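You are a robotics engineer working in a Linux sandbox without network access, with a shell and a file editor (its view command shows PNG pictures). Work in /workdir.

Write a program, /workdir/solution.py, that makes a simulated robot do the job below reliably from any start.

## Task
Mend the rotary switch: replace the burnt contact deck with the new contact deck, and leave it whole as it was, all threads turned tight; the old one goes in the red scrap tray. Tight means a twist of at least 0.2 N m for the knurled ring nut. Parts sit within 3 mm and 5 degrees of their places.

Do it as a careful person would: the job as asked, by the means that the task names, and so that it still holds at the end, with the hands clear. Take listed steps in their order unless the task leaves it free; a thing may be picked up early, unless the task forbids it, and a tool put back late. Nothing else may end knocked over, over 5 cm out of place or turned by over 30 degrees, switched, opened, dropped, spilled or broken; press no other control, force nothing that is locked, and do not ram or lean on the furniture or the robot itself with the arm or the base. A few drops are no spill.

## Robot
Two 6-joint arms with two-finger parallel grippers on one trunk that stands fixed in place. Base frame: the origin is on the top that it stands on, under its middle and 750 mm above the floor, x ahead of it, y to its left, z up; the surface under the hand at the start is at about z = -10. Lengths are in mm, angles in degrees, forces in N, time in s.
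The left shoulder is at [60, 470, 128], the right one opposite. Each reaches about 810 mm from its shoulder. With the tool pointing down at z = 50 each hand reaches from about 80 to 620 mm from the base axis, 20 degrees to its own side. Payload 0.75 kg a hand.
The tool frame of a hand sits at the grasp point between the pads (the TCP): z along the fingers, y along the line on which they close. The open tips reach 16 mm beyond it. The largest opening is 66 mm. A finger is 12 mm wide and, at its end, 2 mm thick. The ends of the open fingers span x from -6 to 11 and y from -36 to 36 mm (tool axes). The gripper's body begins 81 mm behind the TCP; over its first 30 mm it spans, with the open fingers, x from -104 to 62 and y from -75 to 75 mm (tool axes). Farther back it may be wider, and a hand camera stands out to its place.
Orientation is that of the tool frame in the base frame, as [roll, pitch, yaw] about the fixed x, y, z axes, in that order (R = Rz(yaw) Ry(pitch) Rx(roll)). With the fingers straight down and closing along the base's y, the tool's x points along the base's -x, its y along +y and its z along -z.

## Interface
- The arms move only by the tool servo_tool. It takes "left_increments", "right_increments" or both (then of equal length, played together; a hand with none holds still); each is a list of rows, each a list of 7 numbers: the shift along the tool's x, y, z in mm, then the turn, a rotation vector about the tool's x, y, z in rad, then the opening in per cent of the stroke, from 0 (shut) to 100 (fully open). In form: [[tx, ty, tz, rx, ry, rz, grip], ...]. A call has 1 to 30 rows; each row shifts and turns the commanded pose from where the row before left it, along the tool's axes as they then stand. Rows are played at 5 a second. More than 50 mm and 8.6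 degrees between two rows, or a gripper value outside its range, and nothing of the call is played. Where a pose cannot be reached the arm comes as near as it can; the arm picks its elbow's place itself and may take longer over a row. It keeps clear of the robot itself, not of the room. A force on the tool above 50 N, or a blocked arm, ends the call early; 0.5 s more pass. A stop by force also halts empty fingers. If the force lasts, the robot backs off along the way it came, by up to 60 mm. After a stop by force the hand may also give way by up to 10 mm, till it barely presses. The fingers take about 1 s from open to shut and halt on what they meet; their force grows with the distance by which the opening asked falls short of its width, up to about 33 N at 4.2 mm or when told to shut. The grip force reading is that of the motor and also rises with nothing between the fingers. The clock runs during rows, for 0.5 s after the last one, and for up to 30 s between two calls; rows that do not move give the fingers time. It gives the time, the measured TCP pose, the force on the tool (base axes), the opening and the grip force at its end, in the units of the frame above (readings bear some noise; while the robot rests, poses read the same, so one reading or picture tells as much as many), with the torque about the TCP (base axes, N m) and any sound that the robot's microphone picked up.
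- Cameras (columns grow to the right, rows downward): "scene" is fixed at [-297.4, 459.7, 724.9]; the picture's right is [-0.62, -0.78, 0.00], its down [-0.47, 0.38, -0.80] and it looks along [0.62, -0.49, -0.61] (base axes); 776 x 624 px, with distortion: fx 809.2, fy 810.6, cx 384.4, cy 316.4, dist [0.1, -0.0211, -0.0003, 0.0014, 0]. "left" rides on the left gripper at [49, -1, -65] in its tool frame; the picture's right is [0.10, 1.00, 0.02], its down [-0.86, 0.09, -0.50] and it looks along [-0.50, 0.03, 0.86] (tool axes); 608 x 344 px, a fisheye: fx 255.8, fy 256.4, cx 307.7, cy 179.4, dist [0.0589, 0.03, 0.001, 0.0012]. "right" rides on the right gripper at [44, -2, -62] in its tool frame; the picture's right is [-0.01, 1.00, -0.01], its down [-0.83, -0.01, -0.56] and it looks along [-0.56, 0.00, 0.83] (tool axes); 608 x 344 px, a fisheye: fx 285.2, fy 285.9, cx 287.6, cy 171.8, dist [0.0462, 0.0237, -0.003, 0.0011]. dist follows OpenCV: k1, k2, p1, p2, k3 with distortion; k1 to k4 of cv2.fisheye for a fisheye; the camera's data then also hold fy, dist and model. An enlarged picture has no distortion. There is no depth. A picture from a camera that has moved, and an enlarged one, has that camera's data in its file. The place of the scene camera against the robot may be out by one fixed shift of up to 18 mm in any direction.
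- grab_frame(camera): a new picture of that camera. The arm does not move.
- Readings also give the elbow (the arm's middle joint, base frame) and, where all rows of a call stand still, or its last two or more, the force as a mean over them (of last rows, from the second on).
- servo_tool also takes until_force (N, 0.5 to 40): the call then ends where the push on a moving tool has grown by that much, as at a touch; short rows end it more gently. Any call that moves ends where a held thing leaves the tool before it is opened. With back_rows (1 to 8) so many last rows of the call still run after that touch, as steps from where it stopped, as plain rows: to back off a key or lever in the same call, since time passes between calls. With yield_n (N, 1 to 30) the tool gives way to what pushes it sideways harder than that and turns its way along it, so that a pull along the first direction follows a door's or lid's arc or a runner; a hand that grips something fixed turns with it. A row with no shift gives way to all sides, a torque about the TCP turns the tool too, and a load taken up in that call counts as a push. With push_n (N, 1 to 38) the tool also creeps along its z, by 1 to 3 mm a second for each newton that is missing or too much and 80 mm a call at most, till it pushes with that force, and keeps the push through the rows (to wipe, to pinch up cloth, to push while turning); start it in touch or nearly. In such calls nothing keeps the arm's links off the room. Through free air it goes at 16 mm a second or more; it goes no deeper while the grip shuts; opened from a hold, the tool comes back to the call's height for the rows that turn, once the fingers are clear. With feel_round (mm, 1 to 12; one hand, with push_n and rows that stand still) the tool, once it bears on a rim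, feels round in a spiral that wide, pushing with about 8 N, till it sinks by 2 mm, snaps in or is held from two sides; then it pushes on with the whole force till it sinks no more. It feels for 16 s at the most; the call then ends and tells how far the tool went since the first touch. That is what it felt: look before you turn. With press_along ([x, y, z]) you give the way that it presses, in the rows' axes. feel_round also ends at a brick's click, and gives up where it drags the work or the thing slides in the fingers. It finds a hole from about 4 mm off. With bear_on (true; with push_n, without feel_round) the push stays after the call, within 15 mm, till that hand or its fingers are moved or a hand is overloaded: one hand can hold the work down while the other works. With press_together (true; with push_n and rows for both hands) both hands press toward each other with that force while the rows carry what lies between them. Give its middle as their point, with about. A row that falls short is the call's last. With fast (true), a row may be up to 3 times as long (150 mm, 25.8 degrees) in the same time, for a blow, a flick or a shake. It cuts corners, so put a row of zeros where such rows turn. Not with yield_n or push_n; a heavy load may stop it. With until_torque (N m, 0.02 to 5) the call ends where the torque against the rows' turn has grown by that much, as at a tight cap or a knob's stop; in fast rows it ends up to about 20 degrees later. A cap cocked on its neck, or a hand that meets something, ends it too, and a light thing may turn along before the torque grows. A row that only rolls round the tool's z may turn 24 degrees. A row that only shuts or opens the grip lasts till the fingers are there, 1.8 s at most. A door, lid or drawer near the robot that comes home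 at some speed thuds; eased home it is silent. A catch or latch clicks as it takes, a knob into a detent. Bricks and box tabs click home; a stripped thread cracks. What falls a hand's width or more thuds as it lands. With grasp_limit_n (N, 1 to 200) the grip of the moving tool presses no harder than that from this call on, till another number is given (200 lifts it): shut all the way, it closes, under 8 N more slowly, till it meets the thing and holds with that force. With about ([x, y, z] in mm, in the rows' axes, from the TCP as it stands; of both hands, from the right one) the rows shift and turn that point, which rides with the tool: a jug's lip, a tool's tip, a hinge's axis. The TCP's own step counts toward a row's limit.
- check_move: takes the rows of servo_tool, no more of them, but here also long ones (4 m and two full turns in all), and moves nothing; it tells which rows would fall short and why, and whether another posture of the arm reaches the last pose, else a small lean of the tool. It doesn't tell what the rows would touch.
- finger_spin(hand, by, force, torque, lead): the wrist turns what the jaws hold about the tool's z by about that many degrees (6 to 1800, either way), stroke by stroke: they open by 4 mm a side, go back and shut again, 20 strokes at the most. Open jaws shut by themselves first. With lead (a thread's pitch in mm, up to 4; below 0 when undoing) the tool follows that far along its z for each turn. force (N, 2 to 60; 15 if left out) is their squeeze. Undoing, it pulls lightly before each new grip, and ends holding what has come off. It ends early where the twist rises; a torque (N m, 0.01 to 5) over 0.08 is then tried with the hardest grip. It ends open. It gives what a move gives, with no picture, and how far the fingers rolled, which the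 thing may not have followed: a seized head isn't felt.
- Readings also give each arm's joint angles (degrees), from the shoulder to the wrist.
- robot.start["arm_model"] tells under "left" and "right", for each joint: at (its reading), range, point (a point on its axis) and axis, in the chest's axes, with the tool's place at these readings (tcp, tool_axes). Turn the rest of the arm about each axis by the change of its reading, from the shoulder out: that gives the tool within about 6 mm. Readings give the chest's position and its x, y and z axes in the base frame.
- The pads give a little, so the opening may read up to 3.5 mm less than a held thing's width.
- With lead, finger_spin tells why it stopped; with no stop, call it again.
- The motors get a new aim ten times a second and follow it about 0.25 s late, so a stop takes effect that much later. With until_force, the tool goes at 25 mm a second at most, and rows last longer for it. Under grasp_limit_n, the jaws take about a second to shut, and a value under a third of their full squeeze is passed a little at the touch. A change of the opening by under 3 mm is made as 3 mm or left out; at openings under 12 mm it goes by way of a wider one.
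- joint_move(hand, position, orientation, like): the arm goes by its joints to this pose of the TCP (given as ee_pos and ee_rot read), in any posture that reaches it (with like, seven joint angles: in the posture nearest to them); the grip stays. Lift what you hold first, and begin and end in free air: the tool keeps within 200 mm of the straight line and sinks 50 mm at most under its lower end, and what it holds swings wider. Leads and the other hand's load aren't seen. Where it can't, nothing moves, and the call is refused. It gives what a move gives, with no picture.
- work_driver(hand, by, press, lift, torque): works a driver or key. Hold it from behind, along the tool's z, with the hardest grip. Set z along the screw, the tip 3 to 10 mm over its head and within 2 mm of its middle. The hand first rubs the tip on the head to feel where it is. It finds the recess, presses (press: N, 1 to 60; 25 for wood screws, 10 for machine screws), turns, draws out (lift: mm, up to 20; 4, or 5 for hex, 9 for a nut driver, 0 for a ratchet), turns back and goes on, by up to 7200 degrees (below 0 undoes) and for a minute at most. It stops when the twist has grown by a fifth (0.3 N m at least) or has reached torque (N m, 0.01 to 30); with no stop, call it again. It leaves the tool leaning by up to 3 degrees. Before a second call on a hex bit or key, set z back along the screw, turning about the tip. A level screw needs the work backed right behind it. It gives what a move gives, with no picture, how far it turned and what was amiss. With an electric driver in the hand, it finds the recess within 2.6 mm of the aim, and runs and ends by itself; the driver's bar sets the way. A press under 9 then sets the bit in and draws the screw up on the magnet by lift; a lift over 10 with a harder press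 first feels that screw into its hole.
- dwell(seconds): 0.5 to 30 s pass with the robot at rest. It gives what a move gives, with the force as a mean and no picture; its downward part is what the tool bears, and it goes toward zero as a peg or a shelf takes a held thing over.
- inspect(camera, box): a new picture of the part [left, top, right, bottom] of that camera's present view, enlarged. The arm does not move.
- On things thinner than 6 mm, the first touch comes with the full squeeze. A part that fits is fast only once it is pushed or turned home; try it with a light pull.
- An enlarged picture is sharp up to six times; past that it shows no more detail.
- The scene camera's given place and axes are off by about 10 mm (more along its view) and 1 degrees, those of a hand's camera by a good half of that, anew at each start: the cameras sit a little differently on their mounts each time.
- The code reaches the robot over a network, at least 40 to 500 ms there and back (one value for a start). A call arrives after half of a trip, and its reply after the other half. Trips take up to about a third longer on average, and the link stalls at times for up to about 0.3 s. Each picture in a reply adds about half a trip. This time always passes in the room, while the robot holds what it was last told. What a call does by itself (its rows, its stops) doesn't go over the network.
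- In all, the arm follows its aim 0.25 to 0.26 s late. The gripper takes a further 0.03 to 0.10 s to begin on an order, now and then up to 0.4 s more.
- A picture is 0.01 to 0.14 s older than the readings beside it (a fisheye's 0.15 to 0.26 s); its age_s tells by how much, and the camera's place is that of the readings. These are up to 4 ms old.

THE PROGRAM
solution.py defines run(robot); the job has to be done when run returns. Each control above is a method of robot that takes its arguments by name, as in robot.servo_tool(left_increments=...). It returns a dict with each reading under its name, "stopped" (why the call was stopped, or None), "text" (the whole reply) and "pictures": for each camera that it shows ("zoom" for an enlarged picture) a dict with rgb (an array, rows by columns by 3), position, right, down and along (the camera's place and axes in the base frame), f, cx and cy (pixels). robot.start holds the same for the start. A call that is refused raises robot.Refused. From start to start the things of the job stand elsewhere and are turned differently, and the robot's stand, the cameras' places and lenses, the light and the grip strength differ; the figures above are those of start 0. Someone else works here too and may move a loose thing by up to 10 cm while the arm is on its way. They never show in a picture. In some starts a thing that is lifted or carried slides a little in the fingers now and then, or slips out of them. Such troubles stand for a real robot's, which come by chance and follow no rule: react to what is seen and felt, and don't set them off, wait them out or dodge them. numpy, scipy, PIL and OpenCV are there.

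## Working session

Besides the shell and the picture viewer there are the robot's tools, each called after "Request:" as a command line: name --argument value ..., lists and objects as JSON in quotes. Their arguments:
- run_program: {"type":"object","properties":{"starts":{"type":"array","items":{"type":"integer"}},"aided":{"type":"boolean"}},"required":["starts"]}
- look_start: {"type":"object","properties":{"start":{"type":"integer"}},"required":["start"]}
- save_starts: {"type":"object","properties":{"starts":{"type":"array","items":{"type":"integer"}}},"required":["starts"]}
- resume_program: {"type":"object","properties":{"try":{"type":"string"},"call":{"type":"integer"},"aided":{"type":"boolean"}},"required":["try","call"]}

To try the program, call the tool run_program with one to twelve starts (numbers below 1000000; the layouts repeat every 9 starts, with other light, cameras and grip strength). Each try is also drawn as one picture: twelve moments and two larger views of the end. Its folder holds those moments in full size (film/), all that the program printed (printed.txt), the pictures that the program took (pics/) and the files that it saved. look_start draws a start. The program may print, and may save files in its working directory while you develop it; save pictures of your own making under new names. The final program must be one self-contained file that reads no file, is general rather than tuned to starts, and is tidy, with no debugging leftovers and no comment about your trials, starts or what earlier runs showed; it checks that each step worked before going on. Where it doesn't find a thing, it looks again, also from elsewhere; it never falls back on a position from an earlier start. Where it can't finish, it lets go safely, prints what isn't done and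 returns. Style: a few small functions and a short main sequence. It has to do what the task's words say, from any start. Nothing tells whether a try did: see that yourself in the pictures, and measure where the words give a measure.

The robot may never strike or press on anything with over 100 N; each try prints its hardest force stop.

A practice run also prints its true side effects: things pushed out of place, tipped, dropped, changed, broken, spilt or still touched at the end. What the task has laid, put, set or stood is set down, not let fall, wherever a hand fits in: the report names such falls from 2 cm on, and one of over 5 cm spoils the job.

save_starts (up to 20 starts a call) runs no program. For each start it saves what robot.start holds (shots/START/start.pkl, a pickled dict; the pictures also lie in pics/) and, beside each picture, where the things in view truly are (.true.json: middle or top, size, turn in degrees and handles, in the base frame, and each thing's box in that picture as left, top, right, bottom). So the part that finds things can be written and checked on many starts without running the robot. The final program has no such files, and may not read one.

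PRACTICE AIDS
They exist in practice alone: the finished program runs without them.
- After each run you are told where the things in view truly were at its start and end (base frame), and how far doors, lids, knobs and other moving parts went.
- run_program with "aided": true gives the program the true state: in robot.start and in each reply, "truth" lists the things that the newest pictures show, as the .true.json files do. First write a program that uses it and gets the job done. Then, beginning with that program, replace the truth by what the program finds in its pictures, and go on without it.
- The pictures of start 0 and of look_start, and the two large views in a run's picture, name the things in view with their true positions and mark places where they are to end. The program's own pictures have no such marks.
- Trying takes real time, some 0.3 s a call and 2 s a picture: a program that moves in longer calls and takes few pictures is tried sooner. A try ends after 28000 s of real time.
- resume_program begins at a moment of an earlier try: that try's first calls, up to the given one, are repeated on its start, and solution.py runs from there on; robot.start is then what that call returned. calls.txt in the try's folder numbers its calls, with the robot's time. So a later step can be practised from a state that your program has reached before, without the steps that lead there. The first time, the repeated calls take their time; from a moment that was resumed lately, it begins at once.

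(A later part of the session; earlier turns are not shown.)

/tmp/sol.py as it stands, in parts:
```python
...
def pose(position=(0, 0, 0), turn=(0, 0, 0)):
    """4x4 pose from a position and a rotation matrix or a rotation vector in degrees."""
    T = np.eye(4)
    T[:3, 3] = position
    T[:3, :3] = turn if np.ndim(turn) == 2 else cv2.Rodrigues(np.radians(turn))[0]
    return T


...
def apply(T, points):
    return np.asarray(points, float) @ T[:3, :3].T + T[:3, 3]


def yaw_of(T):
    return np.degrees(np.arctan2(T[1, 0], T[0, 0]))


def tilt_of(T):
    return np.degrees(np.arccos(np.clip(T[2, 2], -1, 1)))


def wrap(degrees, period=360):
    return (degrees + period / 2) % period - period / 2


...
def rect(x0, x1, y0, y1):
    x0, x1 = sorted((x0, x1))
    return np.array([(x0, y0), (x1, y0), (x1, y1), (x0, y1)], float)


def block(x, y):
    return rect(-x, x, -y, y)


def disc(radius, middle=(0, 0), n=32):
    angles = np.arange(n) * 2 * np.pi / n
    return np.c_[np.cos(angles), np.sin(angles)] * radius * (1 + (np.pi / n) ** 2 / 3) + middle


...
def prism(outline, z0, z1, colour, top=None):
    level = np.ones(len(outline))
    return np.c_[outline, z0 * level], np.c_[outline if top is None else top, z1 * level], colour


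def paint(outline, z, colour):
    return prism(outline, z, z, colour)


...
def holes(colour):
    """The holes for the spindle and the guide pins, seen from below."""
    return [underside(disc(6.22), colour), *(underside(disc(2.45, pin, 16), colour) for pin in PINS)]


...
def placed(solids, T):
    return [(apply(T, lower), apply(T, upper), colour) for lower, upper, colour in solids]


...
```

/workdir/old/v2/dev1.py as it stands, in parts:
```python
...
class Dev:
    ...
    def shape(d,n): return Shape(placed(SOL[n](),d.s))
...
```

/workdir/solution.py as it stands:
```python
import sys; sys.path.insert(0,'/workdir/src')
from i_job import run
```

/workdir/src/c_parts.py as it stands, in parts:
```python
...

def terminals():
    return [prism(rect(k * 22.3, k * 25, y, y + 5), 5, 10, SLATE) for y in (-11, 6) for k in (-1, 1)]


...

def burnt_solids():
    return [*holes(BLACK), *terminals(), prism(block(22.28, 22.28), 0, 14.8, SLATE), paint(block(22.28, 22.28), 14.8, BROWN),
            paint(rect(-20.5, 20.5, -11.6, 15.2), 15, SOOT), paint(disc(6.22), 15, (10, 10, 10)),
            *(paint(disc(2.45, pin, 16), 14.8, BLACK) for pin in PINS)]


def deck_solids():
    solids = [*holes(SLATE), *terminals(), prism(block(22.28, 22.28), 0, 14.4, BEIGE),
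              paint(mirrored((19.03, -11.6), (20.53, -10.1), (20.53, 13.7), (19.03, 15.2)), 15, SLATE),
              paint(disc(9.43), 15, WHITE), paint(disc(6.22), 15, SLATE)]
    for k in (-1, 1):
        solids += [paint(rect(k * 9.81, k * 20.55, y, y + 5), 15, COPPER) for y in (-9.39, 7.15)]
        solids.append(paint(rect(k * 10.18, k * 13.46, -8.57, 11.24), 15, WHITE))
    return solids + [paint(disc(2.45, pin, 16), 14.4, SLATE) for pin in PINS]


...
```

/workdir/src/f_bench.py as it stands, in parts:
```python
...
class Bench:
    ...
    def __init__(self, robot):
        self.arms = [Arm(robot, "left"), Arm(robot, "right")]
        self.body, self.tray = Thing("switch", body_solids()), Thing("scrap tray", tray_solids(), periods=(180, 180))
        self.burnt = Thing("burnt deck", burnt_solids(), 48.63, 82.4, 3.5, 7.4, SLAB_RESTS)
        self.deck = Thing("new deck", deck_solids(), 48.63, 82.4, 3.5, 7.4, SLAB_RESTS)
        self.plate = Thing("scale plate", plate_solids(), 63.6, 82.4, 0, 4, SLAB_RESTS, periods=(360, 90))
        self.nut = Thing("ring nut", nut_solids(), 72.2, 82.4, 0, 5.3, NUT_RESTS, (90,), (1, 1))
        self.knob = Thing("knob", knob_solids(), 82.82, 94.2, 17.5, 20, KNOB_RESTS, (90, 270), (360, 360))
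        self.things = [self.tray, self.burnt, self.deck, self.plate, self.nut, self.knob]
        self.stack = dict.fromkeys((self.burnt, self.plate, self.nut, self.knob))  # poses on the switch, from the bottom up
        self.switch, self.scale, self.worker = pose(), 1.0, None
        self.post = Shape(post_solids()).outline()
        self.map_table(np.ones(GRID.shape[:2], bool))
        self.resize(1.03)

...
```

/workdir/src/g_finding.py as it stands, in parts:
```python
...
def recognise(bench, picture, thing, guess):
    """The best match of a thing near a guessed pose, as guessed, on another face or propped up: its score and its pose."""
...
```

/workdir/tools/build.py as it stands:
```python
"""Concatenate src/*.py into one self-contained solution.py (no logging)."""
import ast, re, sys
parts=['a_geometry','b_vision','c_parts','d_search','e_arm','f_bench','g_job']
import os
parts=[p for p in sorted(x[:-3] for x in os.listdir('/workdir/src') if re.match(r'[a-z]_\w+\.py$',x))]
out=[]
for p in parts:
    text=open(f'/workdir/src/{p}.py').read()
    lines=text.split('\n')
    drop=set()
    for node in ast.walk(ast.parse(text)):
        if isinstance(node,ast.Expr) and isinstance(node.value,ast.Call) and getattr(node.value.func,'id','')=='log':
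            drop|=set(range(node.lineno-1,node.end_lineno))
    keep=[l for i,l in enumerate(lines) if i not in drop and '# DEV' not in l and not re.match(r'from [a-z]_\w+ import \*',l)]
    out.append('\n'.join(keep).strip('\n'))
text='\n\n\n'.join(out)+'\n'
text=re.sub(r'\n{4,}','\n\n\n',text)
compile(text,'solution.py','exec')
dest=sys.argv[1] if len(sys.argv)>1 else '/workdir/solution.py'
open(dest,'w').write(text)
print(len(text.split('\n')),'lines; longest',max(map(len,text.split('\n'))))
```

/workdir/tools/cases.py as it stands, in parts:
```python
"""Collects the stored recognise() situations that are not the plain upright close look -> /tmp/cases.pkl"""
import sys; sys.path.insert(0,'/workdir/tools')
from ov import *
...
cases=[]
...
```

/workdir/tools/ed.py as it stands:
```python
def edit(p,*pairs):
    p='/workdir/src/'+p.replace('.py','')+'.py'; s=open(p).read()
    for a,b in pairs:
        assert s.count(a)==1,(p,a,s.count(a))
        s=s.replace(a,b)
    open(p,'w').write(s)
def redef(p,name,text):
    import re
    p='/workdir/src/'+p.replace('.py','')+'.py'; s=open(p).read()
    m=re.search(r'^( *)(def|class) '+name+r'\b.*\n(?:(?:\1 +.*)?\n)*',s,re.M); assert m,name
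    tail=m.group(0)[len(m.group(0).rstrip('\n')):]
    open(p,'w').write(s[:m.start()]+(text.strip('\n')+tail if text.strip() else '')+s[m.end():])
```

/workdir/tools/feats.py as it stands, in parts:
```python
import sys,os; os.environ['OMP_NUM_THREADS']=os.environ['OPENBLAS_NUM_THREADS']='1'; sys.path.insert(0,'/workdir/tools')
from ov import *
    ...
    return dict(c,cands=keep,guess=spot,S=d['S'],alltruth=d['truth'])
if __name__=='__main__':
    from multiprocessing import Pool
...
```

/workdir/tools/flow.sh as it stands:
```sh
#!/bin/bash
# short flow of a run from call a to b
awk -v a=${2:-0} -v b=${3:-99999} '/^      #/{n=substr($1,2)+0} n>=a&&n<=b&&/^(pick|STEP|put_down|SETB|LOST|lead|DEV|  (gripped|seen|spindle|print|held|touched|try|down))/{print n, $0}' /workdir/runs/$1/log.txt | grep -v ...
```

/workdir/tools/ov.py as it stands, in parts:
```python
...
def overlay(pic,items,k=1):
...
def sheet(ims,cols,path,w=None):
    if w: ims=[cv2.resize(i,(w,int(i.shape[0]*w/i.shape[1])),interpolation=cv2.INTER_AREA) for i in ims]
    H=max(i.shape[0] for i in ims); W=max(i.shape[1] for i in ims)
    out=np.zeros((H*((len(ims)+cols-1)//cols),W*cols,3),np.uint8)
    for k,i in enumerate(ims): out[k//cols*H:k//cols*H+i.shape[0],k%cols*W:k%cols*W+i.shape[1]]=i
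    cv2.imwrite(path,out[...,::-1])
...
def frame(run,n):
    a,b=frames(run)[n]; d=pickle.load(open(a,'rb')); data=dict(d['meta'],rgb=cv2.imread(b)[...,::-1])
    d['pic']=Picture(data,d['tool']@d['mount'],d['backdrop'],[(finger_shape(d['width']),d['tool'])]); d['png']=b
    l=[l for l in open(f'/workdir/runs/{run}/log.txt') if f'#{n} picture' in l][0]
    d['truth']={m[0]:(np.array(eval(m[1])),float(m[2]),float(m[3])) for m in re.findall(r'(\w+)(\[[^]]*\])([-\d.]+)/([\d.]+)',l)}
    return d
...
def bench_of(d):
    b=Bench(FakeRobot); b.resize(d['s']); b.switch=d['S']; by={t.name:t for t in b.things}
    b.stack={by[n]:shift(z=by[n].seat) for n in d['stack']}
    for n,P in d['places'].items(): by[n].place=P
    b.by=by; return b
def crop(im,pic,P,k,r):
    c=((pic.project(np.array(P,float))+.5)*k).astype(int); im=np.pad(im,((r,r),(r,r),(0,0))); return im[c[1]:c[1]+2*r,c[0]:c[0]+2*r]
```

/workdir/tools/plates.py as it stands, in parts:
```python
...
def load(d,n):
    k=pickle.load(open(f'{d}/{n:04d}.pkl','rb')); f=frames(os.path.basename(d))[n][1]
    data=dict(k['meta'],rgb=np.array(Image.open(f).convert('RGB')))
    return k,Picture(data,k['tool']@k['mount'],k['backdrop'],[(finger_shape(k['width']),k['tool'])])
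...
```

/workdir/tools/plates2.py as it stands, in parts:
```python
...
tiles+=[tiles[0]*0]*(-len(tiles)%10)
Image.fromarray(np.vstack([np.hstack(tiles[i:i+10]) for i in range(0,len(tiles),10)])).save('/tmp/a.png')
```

```bash
cd /workdir; cat > tools/track.sh <<'EOF'
#!/bin/bash
# true track of one thing (deck|burnt|plat|nut|knob) in a run
grep -E "picture" /workdir/runs/$1/log.txt | grep -oE "#[0-9]+ | $2\[[^]]*\][-0-9./]*" | paste -sd' ' | sed 's/#/\n#/g' | grep $2 | awk '{k=$2$3$4; if(k!=p) print; p=k}' | paste -sd' ' | tr -d ',' | sed "s/\.0//g; s/$2//g; s/  */ /g"
EOF
chmod +x tools/track.sh; tools/flow.sh 071_start256 0 9999 "lead|seen|print" | awk '/STEP put_on scale/{f=1} /STEP screw/{f=0} f'; tools/track.sh 071_start256 plat; echo; tools/flow.sh 071_start257 0 9999 "print|down |held|try" | awk '/STEP put_on scale/{f=1} /STEP screw/{f=0} f'; tools/track.sh 071_start257 plat; echo;  tools/flow.sh 071_start259 0 9999 "print|seen" | awk '/STEP screw/{f=1} /STEP put_on knob/{f=0} f'; tools/track.sh 071_start259 nut
```

```text
473 STEP put_on scale plate
479 pick left scale plate -0.0 0.0 0.05 [142.8 51.7 2. 1.2 0.8 -74.7]
497 gripped 56.6 57.21 [0.2 -0.6 -0.5 -0.1 0.0 -0.0]
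500 held scale plate 0.85 moved [0.6 -0.0 -0.1 0.2 -0.0 -0.1] in tool [1.5 -0.0 15.5] w 56.6
505 held scale plate 0.89 moved [-0.0 -0.0 0.0 -0.0 0.0 -0.0] in tool [1.5 -0.0 15.5 ] w 56.6
509 held scale plate 0.87 moved [0.0 -0. -0.0 0. -0.0 -0. ] in tool [1.5 -0.0 15.5] w 56.6
514 try 0 [0. 0.] [-0.64 0.1 90.4 0.0 0.2 -0.0]
528 down [0.37 0.6 67.2 0.0 0.4 -0.0] 67.3 [1.7 -2.9 13.2]
541 spindle scale plate 0.16 [0.3 0.5 5.8 -0.0 -0.0 2.1]
541 spindle scale plate 0.49 [0.7 -0.0 3.5 -0.0 0.3 31.0]
541 SETBACK the scale plate is not seated
541 STEP put_on scale plate
553 spindle scale plate 0.14 [0.1 0.0 6.2 -0.0 -0.0 1.9]
553 spindle scale plate 0.49 [0.5 -0.3 3.2 -0.1 0.2 -58.9]
595 pick left scale plate -0.0 0.0 0.51 [239.6 95.0 69.3 -4.0 4.9 -44.5]
608 gripped 56.8 57.21 [-0.8 -0.0 -0.3 0.0 -0.0 -0.1]
611 held scale plate 0.81 moved [-0.0 0.0 -0.0 0.0 -0.0 0.3] in tool [1.1 0.0 15.6] w 56.8
611 put_down left scale plate [144. 44. 0.03 0.0 -0.0 -74.6] 0.06
616 held scale plate 0.93 moved [0.1 -0.0 -0.0 0.1 -0.0 0.0] in tool [1.0 0.0 15.7] w 56.8
628 touched at [-0.49 5.1 1.0 0.2 -0.0 -0.1]
639 pick left scale plate -0.0 0.0 0.19 [148.8 45.8 1.1 0.2 -0.2 -74.8]
655 gripped 56.4 57.21 [0.7 -0.7 -0.3 -0.1 0.1 -0.1]
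658 held scale plate 0.82 moved [0.8 0.0 0.2 0.2 -0.1 0.0] in tool [1.8 0.0 15.4] w 56.4
663 held scale plate 0.91 moved [-0. -0.0 0.0 0.0 0.0 -0.0] in tool [1.8 0.0 15.3] w 56.4
668 held scale plate 0.88 moved [0. -0. -0.0 -0.0 -0.0 0. ] in tool [1.8 0.0 15.4] w 56.4
669 try 0 [0. 0.] [0.61 -0.0 91.4 0.0 -0.1 0.0]
684 down [1.11 0.8 66.9 0.0 -0.0 0.0] 67.3 [2.1 -3.4 15.1]
697 spindle scale plate 0.75 [0.0 -0.2 0.5 -0.1 -0.0 -0.0]
#4 [240 93 66]-76/0 #281 [241 92 108]-76/0 #286 [148 40 22]-76/1 #305 [145 54 -1]-76/0 #500 [146 53 17]-77/0 #505 [237 91 118]-77/1 #509 [239 92 103]-77/0 #539 [240 93 70]-45/9 #611 [240 94 89]-45/9 #616 [146 46 22]-75/0 #639 [150 47 -1]-76/0 #658 [152 46 17]-76/0 #663 [237 93 117]-76/0 #668 [239 93 103]-77/0 #695 [239 93 66]-76/0 

473 STEP put_on scale plate
479 pick left scale plate -0.0 0.0 0.08 [214.7 227.2 0.9 -0.2 0.0 -60.4 ]
485 seen scale plate 0.2 [-22.54 57.3 0.4 -0.1 -0.0 0.5]
485 seen more (0,) 0.35 [243.3 269.9 28.6] 89.75
485 seen more (20, 45) 0.46 [268.2 268.8 26.6] 127.88
485 SETBACK the scale plate calls for another grasp
485 STEP put_on scale plate
491 pick left scale plate -0.0 135.0 7.98 [268.2 268.8 26.6 -51.6 -124.3 -43.4]
496 seen knob 0.85 [-3.3 1.7 0.2 0.3 0.6 0.4]
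496 seen scale plate 0.65 [0.4 -0.1 15.2 -67.2 -13.7 70.2]
496 seen more (0,) 0.88 [269.4 283.9 2.4] 3.23
496 SETBACK the scale plate calls for another grasp
496 STEP put_on scale plate
502 lead scale plate [268.22 268.8 0. ] left 0.21
508 lead scale plate [268. 284. 0.] left 0.72
513 seen scale plate 0.86 [-1.2 1.5 1.3 0.2 -0.2 -59.0]
513 lead scale plate [268.22 268.8 0. ] left 0.21
518 lead scale plate [268. 284. 0.] left 0.72
523 seen scale plate 0.87 [-1.4 1.7 1.5 0.2 -0.1 -59.2]
528 pick left scale plate -0.0 0.0 0.15 [266.6 285.7 1.5 0.2 -0.1 -59.2]
534 seen scale plate 0.83 [2.7 -0.0 -1.0 -0.0 0.0 -0.1]
534 seen more (0,) 0.83 [267.9 283.3 0.4] 0.23
538 seen knob 0.8 [3.9 0.91 -2.1 0.1 -0.5 1.3]
538 seen more (0,) 0.81 [299.2 210.2 -3.2] 1.06
538 seen scale plate 0.89 [-0.4 -0.2 -0.2 0.0 -0.1 -0.0]
545 gripped 55.1 55.9 [-0.83 -0.9 0.2 0.2 0.0 0. ]
585 spindle scale plate 0.91 [-0.1 -0.0 0.4 0.3 0.2 0.2]
#4 [298 71 64]-86/0 #283 [297 71 104]-87/1 #288 [213 218 25]-60/0 #309 [210 224 -2]-60/0 #485 [265 282 -2]-59/0 #548 [267 281 20]-59/0 #553 [299 73 107]-86/1 #556 [298 72 99]-86/1 #583 [298 72 64]-86/0 #711 [298 71 64]-86/0 

531 STEP screw_on ring nut
535 pick left ring nut 30.0 0.0 0.17 [299.0 176.4 -1.6 -0.4 -0.6 -90.0]
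555 gripped 28.6 28.64 [1. 2.7 0.4 -0.1 0.0 -0.0]
558 held ring nut 0.92 moved [0.6 0.4 -0.1 -0.0 0.0 0. ] in tool [2.2 0.0 16.5] w 28.6
559 SETBACK stopped in row 8 (left hand): the held thing left the tool; the commanded pose is now the measured one
559 STEP screw_on ring nut
559 LOST ring nut [299.91 169.5 118.4 89.8 155.2 -0.3]
565 lead ring nut [299.91 169.5 0. ] left 0.16
571 lead ring nut [300. 168. 0.] left 0.15
580 pick left ring nut -150.0 0.0 0.17 [297.6 172.0 -0.4 0.0 -0.0 89.9]
601 gripped 28.3 28.64 [0.3 4.9 0.3 -0.3 0.0 -0.7]
604 held ring nut 0.95 moved [-0.6 -0.4 0.0 0.2 -0.5 -0. ] in tool [1.5 0.0 16.2] w 28.3
609 held ring nut 0.97 moved [0.0 0.1 -0.0 0.0 -0.0 -0. ] in tool [1.4 0.0 16.2] w 28.3
613 held ring nut 0.95 moved [0.0 -0.1 0.1 -0.1 -0.0 -0. ] in tool [1.5 0.0 16.1] w 28.3
615 try 0 [0. 0.] [0.29 0.0 92.6 0.1 -0.1 0.0]
623 down [-0.48 -0.2 81.5 0.3 -0.4 0.1] 82.8 [8.9 -14.6 11.3]
634 spindle ring nut 0.83 [-0.4 -0.8 6.7 0.2 -0.0 0.5]
710 spindle ring nut 0.96 [0.0 -0.2 0.8 -0.0 -0.0 0.1]
#4 [326 17 80]91/0 #227 [326 17 85]70/0 #257 [326 17 112]70/0 #262 [299 171 30]81/1 #286 [298 173 2]81/0 #558 [296 170 23]81/1 #571 [297 169 2]83/0 #604 [293 165 23]85/0 #609 [325 16 119]136/1 #613 [326 16 108]137/1 #632 [326 18 85]138/0 #708 [326 17 79]129/0 
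```

```bash
cd /workdir; awk '/^      #/{n=substr($1,2)+0} n>=526&&n<=537' runs/071_start256/log.txt | grep -vE "glide|picture" | sed -E 's/ +/ /g' | cut -c1-150; echo; awk '/^      #/{n=substr($1,2)+0} n>=683&&n<=690' runs/071_start256/log.txt | grep -vE "glide|picture" | sed -E 's/ +/ /g' | cut -c1-150
```

```text
 #526 l t664.0 n1 [237.8, 89.4, 83.3] [-177.7, 0.0, 107.4] F [0.4, -1.5, 5.4] M [0.36, 0.16, 0.03] w 56.6
 creep [239.89 92.58 84.46] [ 0.4 -1.5 5.4] 5.1
 #527 l t664.8 n1 [237.6, 89.5, 81.7] [-177.7, 0.1, 107.4] F [1.1, -1.9, 7.7] M [0.29, 0.14, -0.05] w 56.6
 creep [239.69 92.68 82.86] [ 1.1 -1.9 7.7] 5.1
 #528 l t665.5 n1 [237.6, 89.5, 81.6] [-177.7, 0.1, 107.4] F [1.7, -2.9, 13.2] M [0.2, 0.25, -0.02] w 56.6
 creep [239.69 92.68 82.76] [ 1.7 -2.9 13.2] 5.3
 down [ 0.37 0.66 67.24 0.05 0.43 -0.01] 67.38 [ 1.7 -2.9 13.2]
 #529 l t666.5 n2 [237.8, 89.6, 81.7] [-177.6, 0.1, 107.5] F [-0.8, 1.8, -2.4] M [-0.14, -0.08, -0.01] w 56.6
 #530 l t667.5 n1 [241.4, 91.3, 81.6] [-177.9, 0.0, 107.6] F [1.7, 2.1, -3.1] M [-0.01, -0.09, -0.07] w 65.6
 #531 l t669.3 n6 [242.8, 89.8, 117.0] [-177.9, 0.4, 107.6] F [-0.1, 1.1, -8.3] M [-0.34, -0.11, -0.02] w 66.0
 #532 l t670.4 n1 [243.2, 89.2, 119.8] [-177.9, 0.4, 107.6] F [-0.1, 2.2, -7.1] M [-0.32, -0.22, -0.02] w 47.0
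 release 47.0 57.21
 #533 l t671.4 n1 [243.2, 89.1, 119.8] [-177.9, 0.4, 107.6] F [1.0, 0.0, -6.8] M [-0.13, -0.1, 0.0] w 66.0
 #534 l t672.8 n4 [243.8, 88.5, 159.6] [-178.0, 0.8, 107.4] F [-0.1, -0.2, -7.8] M [-0.33, -0.04, 0.03] w 66.0
 #535 l t675.8 n12 [237.1, 90.1, 153.7] [179.9, -2.1, -163.3] F [4.7, -11.3, 3.9] M [0.37, 0.11, -0.05] w 66.0
 #536 l t676.7 n2 [236.4, 90.8, 149.1] [-179.4, -2.4, -162.8] F [6.9, -16.3, 2.1] M [0.33, 0.1, -0.06] w 66.0
 #537 l t677.5 n1 [236.3, 90.9, 149.1] [-179.4, -2.4, -162.8] F [7.6, -16.1, 1.4] M [0.35, 0.06, -0.05] w 66.0

 #683 l t917.2 n1 [238.2, 89.3, 81.4] [-177.5, 0.7, 107.2] F [1.6, -2.3, 8.9] M [0.29, 0.21, -0.06] w 56.4
 creep [240. 91.88 82.4 ] [ 1.6 -2.3 8.9] 6.1
 #684 l t917.9 n1 [238.2, 89.2, 81.3] [-177.5, 0.7, 107.2] F [2.1, -3.4, 15.1] M [0.16, 0.34, -0.04] w 56.4
 creep [240. 91.78 82.3 ] [ 2.1 -3.4 15.1] 6.1
 down [ 1.11 0.81 66.9 0.03 -0.06 0.05] 67.38 [ 2.1 -3.4 15.1]
 #685 l t919.0 n2 [238.5, 89.8, 81.5] [-177.6, 0.6, 107.2] F [-1.7, 4.7, -3.0] M [-0.08, -0.03, 0.01] w 56.4
 #686 l t920.0 n1 [238.6, 89.6, 81.5] [-177.6, 0.7, 107.2] F [1.2, -3.6, -0.5] M [0.33, 0.04, -0.02] w 66.0
 #687 l t921.8 n6 [240.0, 88.3, 117.3] [-177.7, 1.1, 107.2] F [0.8, 0.5, -8.1] M [-0.34, -0.08, 0.03] w 66.0
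 #688 l t922.7 n1 [240.2, 88.7, 117.7] [-177.9, 1.0, 107.2] F [0.6, 0.2, -7.6] M [-0.37, -0.08, 0.02] w 47.0
 release 47.0 57.21
 #689 l t923.7 n1 [239.6, 88.4, 117.7] [-177.7, 1.0, 107.2] F [-0.3, 1.0, -7.2] M [-0.05, -0.09, 0.03] w 66.0
 #690 l t925.1 n4 [240.4, 87.1, 159.5] [-177.7, 1.1, 107.0] F [-1.0, 0.2, -8.4] M [-0.27, -0.19, 0.0] w 66.0
```

```bash
cd /workdir; tools/flow.sh 070_start245 421 1900 "print|scale plate|knob|burnt|ring nut" | awk '/lead/{l=$0} /seen more/{ for(i=1;i<=NF;i++) if($i ~ /^\[/){s=$(i-1); break}; if(s+0>0.55 && p) print l " -> " $0} /seen new deck/{p=1} /lead/{p=0} /pick|SETB/{print}' | cut -c1-170 | head -50
```

```text
421 SETBACK the new deck has slipped from the fingers
631 pick left new deck 90.0 118.0 7.9 [158.07 -108.0 31.2 -77.4 111.0 -42.3]
626 lead new deck [234.4 -358.38 5.5] right 7.39 -> 639 seen more (20, 45) 0.78 [204.8 -141.5 1.0] 1.52
639 SETBACK the new deck is not where it was
657 lead new deck [136. -40. 0.] right 0.72 -> 662 seen more (0,) 0.64 [134.1 -26.4 15.1] 176.03
657 lead new deck [136. -40. 0.] right 0.72 -> 662 seen more (20, 45) 0.64 [134.1 -26.4 15.1] 176.03
695 lead new deck [144. -168. 0.] right 0.19 -> 700 seen more (20, 45) 0.57 [148.9 -113.1 31.1] 168.89
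710 lead new deck [128. -16. 0.] right 0.79 -> 715 seen more (0,) 0.59 [133.9 -27.4 16.8] 179.49
710 lead new deck [128. -16. 0.] right 0.79 -> 715 seen more (20, 45) 0.62 [133.3 -28.4 19.8] 176.56
779 lead new deck [108. -20. 0.] right 1.03 -> 784 seen more (0,) 0.64 [133.8 -27.0 15.0] 179.1
779 lead new deck [108. -20. 0.] right 1.03 -> 784 seen more (20, 45) 0.66 [133.8 -27.0 15.0] 179.1
784 lead new deck [140. -4. 0.] right 1.02 -> 789 seen more (0,) 0.59 [133.5 -25.5 14. ] 178.55
784 lead new deck [140. -4. 0.] right 1.02 -> 789 seen more (20, 45) 0.59 [133.5 -25.5 14. ] 178.55
789 lead new deck [80. -36. 0.] right 1.76 -> 794 seen more (0,) 0.6 [133.31 -28.2 17.0] 179.42
789 lead new deck [80. -36. 0.] right 1.76 -> 794 seen more (20, 45) 0.64 [132.7 -29.4 19.3] 178.0
804 lead new deck [263.62 -10.1 6. ] left 0.29 -> 812 seen more (0,) 0.57 [296.3 30.7 15.2] 179.69
804 lead new deck [263.62 -10.1 6. ] left 0.29 -> 812 seen more (20, 45) 0.59 [296.3 30.7 15.2] 179.69
853 pick left new deck 180.0 135.0 8.84 [132.7 -29.4 19.3 108.1 -141.4 0.5]
848 lead new deck [440.02 -280.4 -4.1] right 0.48 -> 862 seen more (20, 45) 0.63 [95.6 -53.3 27.0] 178.44
862 SETBACK the new deck calls for another grasp
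877 lead new deck [136. -24. 0.] right 0.77 -> 881 seen more (0,) 0.6 [133.82 -27.5 16.7] 179.81
877 lead new deck [136. -24. 0.] right 0.77 -> 881 seen more (20, 45) 0.61 [133.8 -27.5 16.7] 179.81
886 lead new deck [263.62 -10.1 6. ] left 0.29 -> 894 seen more (0,) 0.56 [297.3 31.9 15.8] 179.61
886 lead new deck [263.62 -10.1 6. ] left 0.29 -> 894 seen more (20, 45) 0.59 [297.3 31.9 15.8] 179.61
936 lead new deck [240. 4. 0.] left 0.26 -> 941 seen more (20, 45) 0.64 [244.7 72.4 16.5] 178.99
1009 lead new deck [140. -4. 0.] right 1.02 -> 1014 seen more (0,) 0.59 [133.9 -26.1 14.7] 179.69
1009 lead new deck [140. -4. 0.] right 1.02 -> 1014 seen more (20, 45) 0.62 [134.0 -26.8 17.0] 176.54
1014 lead new deck [108. -20. 0.] right 1.03 -> 1019 seen more (0,) 0.63 [134.2 -27.0 14.3] 177.86
1014 lead new deck [108. -20. 0.] right 1.03 -> 1019 seen more (20, 45) 0.65 [134.2 -27.0 14.3] 177.86
1083 lead new deck [136. -24. 0.] right 0.77 -> 1087 seen more (0,) 0.59 [134.8 -26.9 15.3] 179.52
1083 lead new deck [136. -24. 0.] right 0.77 -> 1087 seen more (20, 45) 0.59 [134.8 -26.9 15.3] 179.52
1216 lead new deck [140. -4. 0.] right 1.02 -> 1221 seen more (0,) 0.61 [134. -26.1 14.9 ] 179.29
1216 lead new deck [140. -4. 0.] right 1.02 -> 1221 seen more (20, 45) 0.62 [134. -26.1 14.9 ] 179.29
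1221 lead new deck [108. -20. 0.] right 1.03 -> 1226 seen more (0,) 0.64 [133.9 -27. 15.2] 179.08
1221 lead new deck [108. -20. 0.] right 1.03 -> 1226 seen more (20, 45) 0.65 [133.9 -27. 15.2] 179.08
1285 pick left new deck 90.0 135.0 11.06 [133.9 -27. 15.2 24.7 177.6 0.9]
1280 lead new deck [439.6 -279.49 -6.1] right 0.48 -> 1294 seen more (20, 45) 0.64 [97.7 -53.3 26.5] 175.63
1294 SETBACK the new deck calls for another grasp
1309 lead new deck [136. -24. 0.] right 0.77 -> 1313 seen more (0,) 0.61 [133.8 -27.4 16.6] 179.05
1309 lead new deck [136. -24. 0.] right 0.77 -> 1313 seen more (20, 45) 0.62 [133.8 -27.4 16.6] 179.05
1318 lead new deck [263.62 -10.1 6. ] left 0.29 -> 1326 seen more (0,) 0.57 [297.6 32.7 17.8] 178.94
1318 lead new deck [263.62 -10.1 6. ] left 0.29 -> 1326 seen more (20, 45) 0.61 [298.6 32.9 15.8] 179.14
1437 lead new deck [140. -4. 0.] right 1.02 -> 1442 seen more (0,) 0.6 [133.85 -26.1 14.5] 178.71
1437 lead new deck [140. -4. 0.] right 1.02 -> 1442 seen more (20, 45) 0.6 [133.85 -26.1 14.5] 178.71
1442 lead new deck [108. -20. 0.] right 1.03 -> 1447 seen more (0,) 0.62 [133.8 -27.0 15.9] 178.69
1442 lead new deck [108. -20. 0.] right 1.03 -> 1447 seen more (20, 45) 0.66 [133.3 -28.0 18.4] 176.3
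1516 lead new deck [136. -24. 0.] right 0.77 -> 1520 seen more (0,) 0.57 [134.9 -27.1 15.3] 179.71
1516 lead new deck [136. -24. 0.] right 0.77 -> 1520 seen more (20, 45) 0.62 [133.6 -27.9 18.1] 176.75
1525 lead new deck [263.62 -10.1 6. ] left 0.29 -> 1533 seen more (20, 45) 0.58 [297.3 35.0 15.6] 179.38
1643 lead new deck [128. -44. 0.] right 0.74 -> 1648 seen more (0,) 0.6 [134.98 -27.8 14.5 ] 177.73
```

```bash
cd /workdir; python tools/cases.py; cat > /tmp/t13.py <<'EOF'
import sys,os; os.environ['OMP_NUM_THREADS']=os.environ['OPENBLAS_NUM_THREADS']='1'; sys.path.insert(0,'/workdir/tools')
from ov import *
import g_finding; g_finding.log=lambda *a:None
cv2.setNumThreads(1)
C=[c for c in pickle.load(open('/tmp/cases.pkl','rb')) if c['name']!='ring nut' and c['truth'][2]>30 and (c['spot'] is None or norm((c['spot']-c['truth'][0])[:2])<25)]
seen={}
for c in C: seen.setdefault((c['run'],c['name'],c['truth'][2]//20),[]).append(c)
C=[v[0] for v in seen.values()]
def one(c):
    d=frame(c['run'],c['n']); b=bench_of(d); t=b.by[c['name']]; g=pose(c['spot']) if c['spot'] is not None else t.place
    if g is None or norm((g[:3,3]-c['truth'][0])[:2])>45: return None
    s,T=recognise(b,d['pic'],t,g)
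    im=crop(overlay(d['pic'],[(t.shape,T)],1),d['pic'],apply(T,t.shape.middle),1,125).copy()
    cv2.putText(im,f"{c['run'][:3]}_{c['run'][9:]} {s:.2f} {tilt_of(T):.0f}/{c['truth'][2]:.0f}",(3,14),0,0.5,(255,255,255),2)
    return im
if __name__=='__main__':
    from multiprocessing import Pool
    with Pool(2) as p: R=[r for r in p.map(one,sorted(C,key=lambda c:c['name']),1) if r is not None]
    sheet(R,6,'/tmp/a.png'); print(len(R))
EOF
time timeout 560 python /tmp/t13.py
```

```text
[(('burnt deck', 'look', 0), 370), (('burnt deck', 'look', 45), 2), (('burnt deck', 'look', 90), 10), (('burnt deck', 'look', 135), 2), (('burnt deck', 'look', 180), 6), (('burnt deck', 'search', 0), 111), (('burnt deck', 'search', 45), 1), (('burnt deck', 'search', 90), 38), (('burnt deck', 'search', 135), 22), (('burnt deck', 'search', 180), 29), (('knob', 'look', 0), 280), (('knob', 'look', 45), 6), (('knob', 'look', 90), 7), (('knob', 'search', 0), 10), (('knob', 'search', 45), 1), (('knob', 'search', 90), 10), (('new deck', 'look', 0), 392), (('new deck', 'look', 45), 11), (('new deck', 'look', 90), 22), (('new deck', 'look', 180), 21), (('new deck', 'search', 0), 49), (('new deck', 'search', 45), 62), (('new deck', 'search', 90), 8), (('new deck', 'search', 180), 135), (('ring nut', 'look', 0), 313), (('ring nut', 'look', 45), 4), (('ring nut', 'look', 90), 44), (('ring nut', 'look', 180), 18), (('ring nut', 'search', 0), 69), (('ring nut', 'search', 45), 5), (('ring nut', 'search', 90), 23), (('ring nut', 'search', 180), 14), (('scale plate', 'look', 0), 336), (('scale plate', 'look', 90), 9), (('scale plate', 'look', 180), 20), (('scale plate', 'search', 0), 45), (('scale plate', 'search', 90), 1), (('scale plate', 'search', 180), 4)]
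34
real	1m30.352s
user	2m53.668s
sys	0m4.283s
```

View /tmp/a.png

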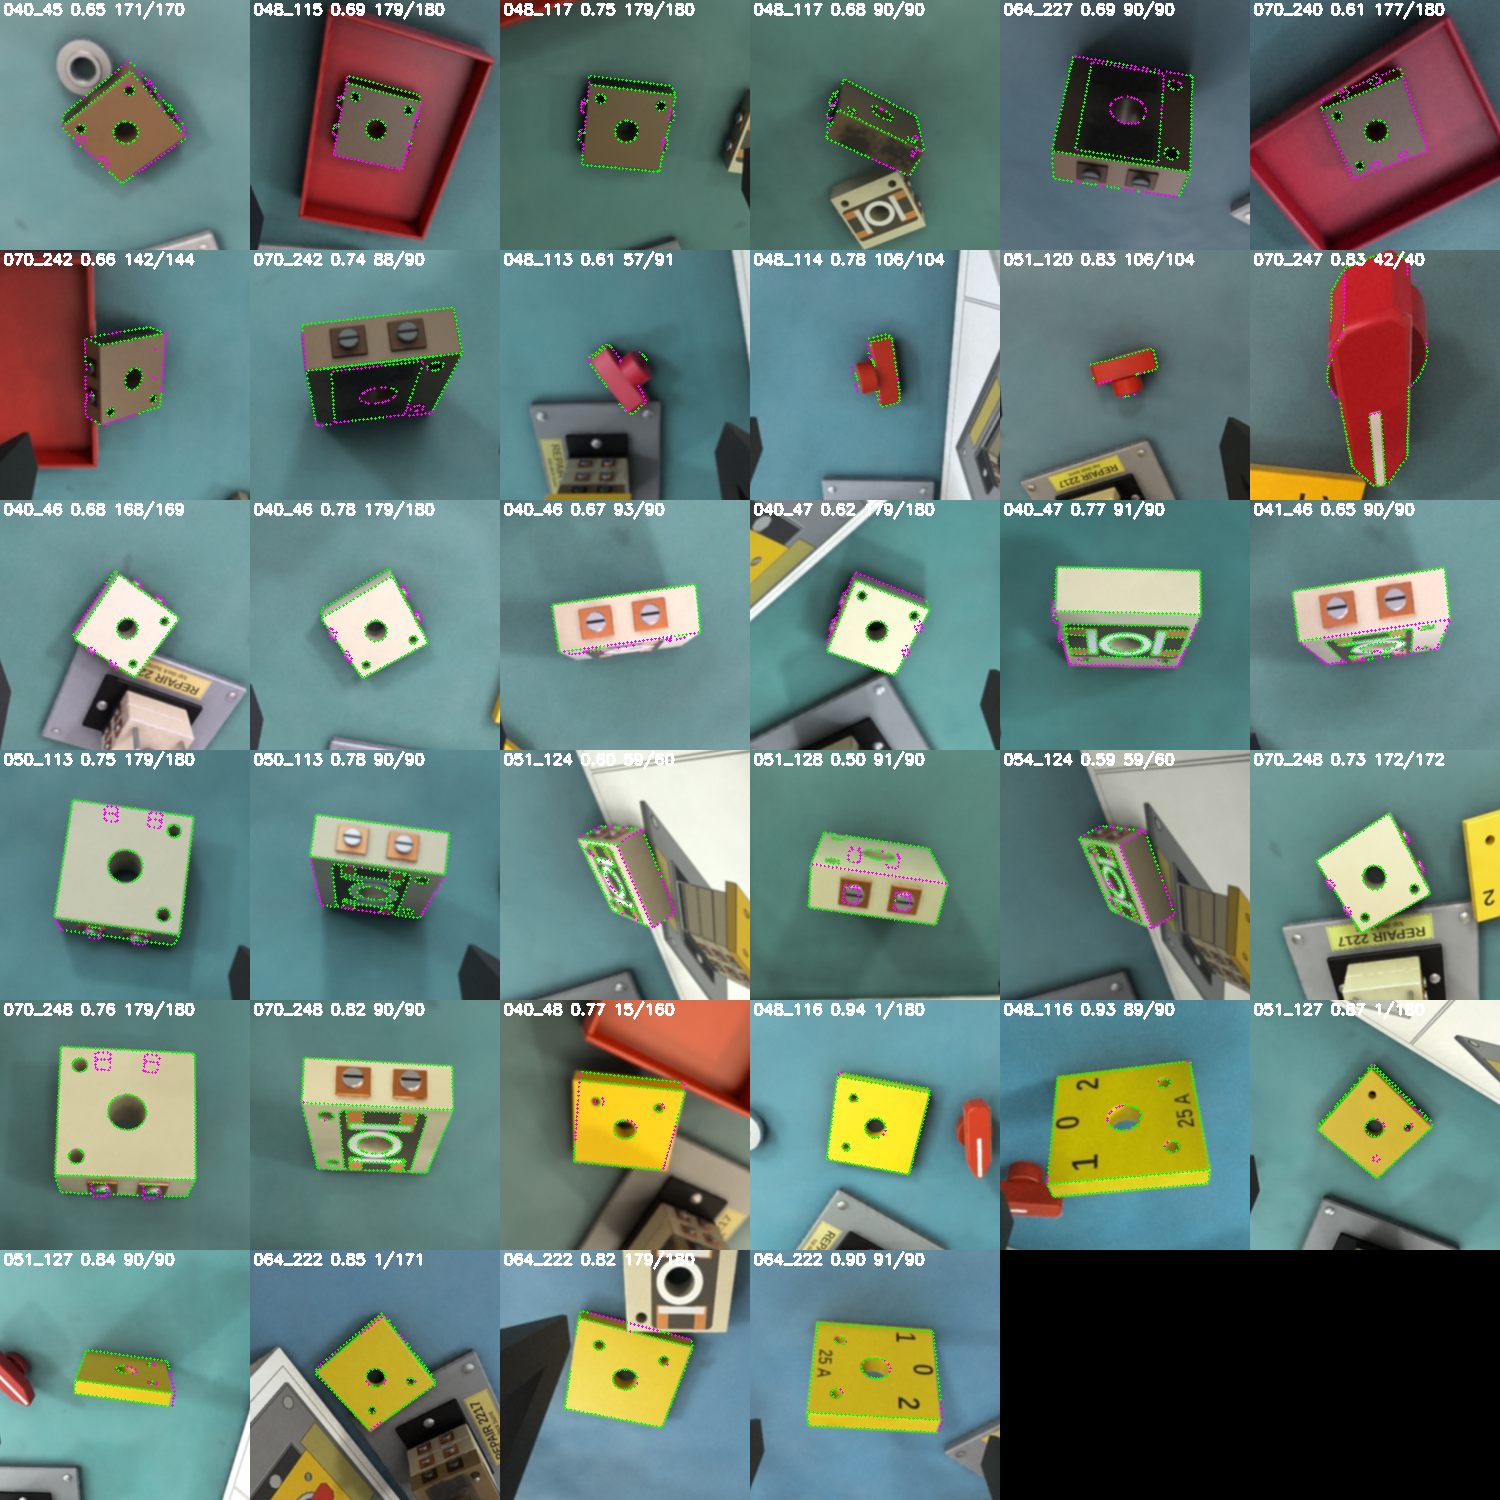

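```bash
cd /workdir; cat > /tmp/t14.py <<'EOF'
import sys,os; os.environ['OMP_NUM_THREADS']=os.environ['OPENBLAS_NUM_THREADS']='1'; sys.path.insert(0,'/workdir/tools')
from ov import *
import g_finding; g_finding.log=lambda *a:None
cv2.setNumThreads(1)
A=[c for c in pickle.load(open('/tmp/cases.pkl','rb')) if 'deck' in c['name'] and c['run']!='070_start245']
near=lambda c:(c['spot'] is None or norm((c['spot']-c['truth'][0])[:2])<25)
C=[c for c in A if near(c) and c['truth'][2]>30][::2]+[c for c in A if near(c) and c['truth'][2]<=30][::12]+[c for c in A if not near(c)][::8]
def one(c):
    d=frame(c['run'],c['n']); b=bench_of(d); t=b.by[c['name']]; g=pose(c['spot']) if c['spot'] is not None else t.place
    if g is None: return None
    s,T=recognise(b,d['pic'],t,g)
    return c['run'],c['n'],c['name'],s,tilt_of(T),c['truth'][2],norm((g[:3,3]-c['truth'][0])[:2]),norm((apply(T,t.shape.middle)-c['truth'][0])[:2]),wrap(yaw_of(T)-c['truth'][1])
if __name__=='__main__':
    from multiprocessing import Pool
    with Pool(2) as p: R=[r for r in p.map(one,C,1) if r]
    pickle.dump(R,open(sys.argv[1],'wb'))
    for name in ('new deck','burnt deck'):
        for lo,hi in ((0,30),(30,130),(130,181)):
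            G=[r for r in R if r[2]==name and r[6]<45 and lo<=r[5]<hi]
            print(name,lo,hi,len(G),'score',np.percentile([r[3] for r in G],(0,25,50,75)),'wrong pose',sum(abs(r[4]-r[5])>12 or r[7]>25 or (hi==30 and abs(r[8])>12) for r in G))
        print(name,'false',np.sort([r[3] for r in R if r[2]==name and r[7]>25])[::-1][:6])
EOF
(python /tmp/t14.py /tmp/old14.pkl > /tmp/old14.out 2>&1; cd tools; python - <<'EOF'
from ed import *
redef('c_parts','terminals','''
def with_terminals(body, pad_colour, screw_colour):
    """A deck's body with the terminals on its sides, listed so that they cover it both from above and from below."""
    side = [solid for y in (-8.6, 8.6) for solid in (paint(block(5.2, 5.2) + (0, y), 23, pad_colour),
                                                     paint(disc(3.3, (0, y), 16), 25, screw_colour))]
    terminals = [solid for turn in (90, -90) for solid in placed(side, pose((0, 0, 7.4), (0, turn, 0)))]
    return [*terminals[::-1], body, *terminals]
''')
edit('c_parts',('''    return [*holes(BLACK), *terminals(), prism(block(22.28, 22.28), 0, 14.8, SLATE), paint(block(22.28, 22.28), 14.8, BROWN),
            paint(rect(-20.5, 20.5, -11.6, 15.2), 15, SOOT), paint(disc(6.22), 15, (10, 10, 10)),
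            *(paint(disc(2.45, pin, 16), 14.8, BLACK) for pin in PINS)]''','''    return [*holes(BLACK), *with_terminals(prism(block(22.28, 22.28), 0, 14.8, SLATE), SOOT, SLATE),
            paint(block(22.28, 22.28), 14.8, BROWN), paint(rect(-20.5, 20.5, -11.6, 15.2), 15, SOOT),
            paint(disc(6.22), 15, (10, 10, 10)), *(paint(disc(2.45, pin, 16), 14.8, BLACK) for pin in PINS)]'''),
("*terminals(), prism(block(22.28, 22.28), 0, 14.4, BEIGE),","*with_terminals(prism(block(22.28, 22.28), 0, 14.4, BEIGE), COPPER, GREY),"))
EOF
cd ..; python /tmp/t14.py /tmp/new14.pkl > /tmp/new14.out 2>&1; cat /tmp/old14.out /tmp/new14.out)
```

```text
Still running in the background as job /tmp/bash_jobs.1000/50824b34d986 (pid 24658).
```

```bash
cat /tmp/bash_jobs.1000/50824b34d986/std*; cd /workdir; python - <<'EOF'
import pickle,numpy as np
A,B=(pickle.load(open(f'/tmp/{k}14.pkl','rb')) for k in ('old','new'))
bad=lambda r: r[6]<45 and (abs(r[4]-r[5])>12 or r[7]>25 or (r[5]<30 and abs(r[8])>12))
for a,b in zip(A,B):
    if bad(a) or bad(b) or (b[7]>25 and b[3]>0.55): print(a[:3],'true',a[5],'d',round(a[6]),'| old',np.round([a[3],a[4],a[7],a[8]],2),'| new',np.round([b[3],b[4],b[7],b[8]],2))
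EOF
```

```text
new deck 0 30 28 score [0.76 0.85 0.88 0.89] wrong pose 0
new deck 30 130 27 score [0.5  0.6  0.65 0.77] wrong pose 0
new deck 130 181 10 score [0.59 0.65 0.68 0.74] wrong pose 0
new deck false [0.41 0.33 0.02 0.   0.   0.  ]
burnt deck 0 30 35 score [0.66 0.76 0.78 0.83] wrong pose 0
burnt deck 30 130 6 score [0.67 0.69 0.7  0.73] wrong pose 0
burnt deck 130 181 8 score [0.61 0.65 0.66 0.68] wrong pose 0
burnt deck false [0.42 0.38 0.35 0.34 0.34 0.31]
new deck 0 30 28 score [0.72 0.81 0.84 0.87] wrong pose 0
new deck 30 130 27 score [0.55 0.6  0.66 0.72] wrong pose 1
new deck 130 181 10 score [0.73 0.75 0.77 0.84] wrong pose 0
new deck false [0.39 0.25 0.   0.   0.   0.  ]
burnt deck 0 30 35 score [0.63 0.72 0.75 0.79] wrong pose 0
burnt deck 30 130 6 score [0.65 0.68 0.69 0.72] wrong pose 0
burnt deck 130 181 8 score [0.66 0.67 0.69 0.71] wrong pose 0
burnt deck false [0.44 0.42 0.41 0.33 0.31 0.3 ]
('051_start128', 479, 'new deck') true 90.0 d 5 | old [ 0.5  90.58  5.6  69.72] | new [  0.71 106.08  11.69   0.26]
```

```bash
cd /workdir/tools; python - <<'EOF'
from ed import *
redef('c_parts','with_terminals','''
def deck_body(height, colour):
    """A deck's body is listed before and after its terminals, since it hides them from below as well as from above."""
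    body = prism(block(22.28, 22.28), 0, height, colour)
    return [body, *(prism(rect(k * 22.3, k * 25, y, y + 5), 5, 10, SLATE) for y in (-11, 6) for k in (-1, 1)), body]
''')
redef('c_parts','burnt_solids','''
def burnt_solids():
    return [*holes(BLACK), *deck_body(14.8, SLATE), paint(block(22.28, 22.28), 14.8, BROWN),
            paint(rect(-20.5, 20.5, -11.6, 15.2), 15, SOOT), paint(disc(6.22), 15, (10, 10, 10)),
            *(paint(disc(2.45, pin, 16), 14.8, BLACK) for pin in PINS)]
''')
edit('c_parts',("*with_terminals(prism(block(22.28, 22.28), 0, 14.4, BEIGE), COPPER, GREY),","*deck_body(14.4, BEIGE),"))
EOF
cd ..; timeout 570 python /tmp/t14.py /tmp/new14.pkl
```

```text
new deck 0 30 28 score [0.75 0.85 0.87 0.89] wrong pose 0
new deck 30 130 27 score [0.57 0.61 0.65 0.77] wrong pose 0
new deck 130 181 10 score [0.69 0.75 0.76 0.83] wrong pose 0
new deck false [0.5  0.41 0.02 0.   0.   0.  ]
burnt deck 0 30 35 score [0.67 0.76 0.78 0.83] wrong pose 0
burnt deck 30 130 6 score [0.67 0.7  0.72 0.75] wrong pose 0
burnt deck 130 181 8 score [0.67 0.69 0.71 0.75] wrong pose 0
burnt deck false [0.42 0.41 0.41 0.37 0.35 0.34]
```

```bash
cd /workdir; python tools/build.py; cp src/*.py old/v11/; cp solution.py old/v11/solution_built.py; grep -nE "devtools|log\(|DEV|open\(|pickle|truth|import " solution.py; python - <<'EOF'
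import ast,re
s=open('/workdir/solution.py').read(); t=ast.parse(s)
names=[n.name for n in ast.walk(t) if isinstance(n,(ast.FunctionDef,ast.ClassDef))]+[x.id for n in t.body if isinstance(n,ast.Assign) for tg in n.targets for x in ast.walk(tg) if isinstance(x,ast.Name)]
print('unused',[n for n in names if len(re.findall(r'\b'+n+r'\b',s))<2])
for f in ast.walk(t):
    if isinstance(f,ast.FunctionDef):
        st={x.id for x in ast.walk(f) if isinstance(x,ast.Name) and isinstance(x.ctx,ast.Store)}|{a.arg for a in f.args.args}; ld={x.id for x in ast.walk(f) if isinstance(x,ast.Name) and isinstance(x.ctx,ast.Load)}
        if st-ld-{'_'}: print(f.name,st-ld-{'_'})
EOF
```

```text
1611 lines; longest 130
5:from collections import namedtuple
7:import cv2
8:import numpy as np
9:from scipy.spatial.transform import Rotation
269:    logs = 130 * np.log(colours + 30)
457:    light = np.log(colours + 8).mean(axis=-1)
458:    hue = np.log(colours + 8) - light[..., None]
unused []
```

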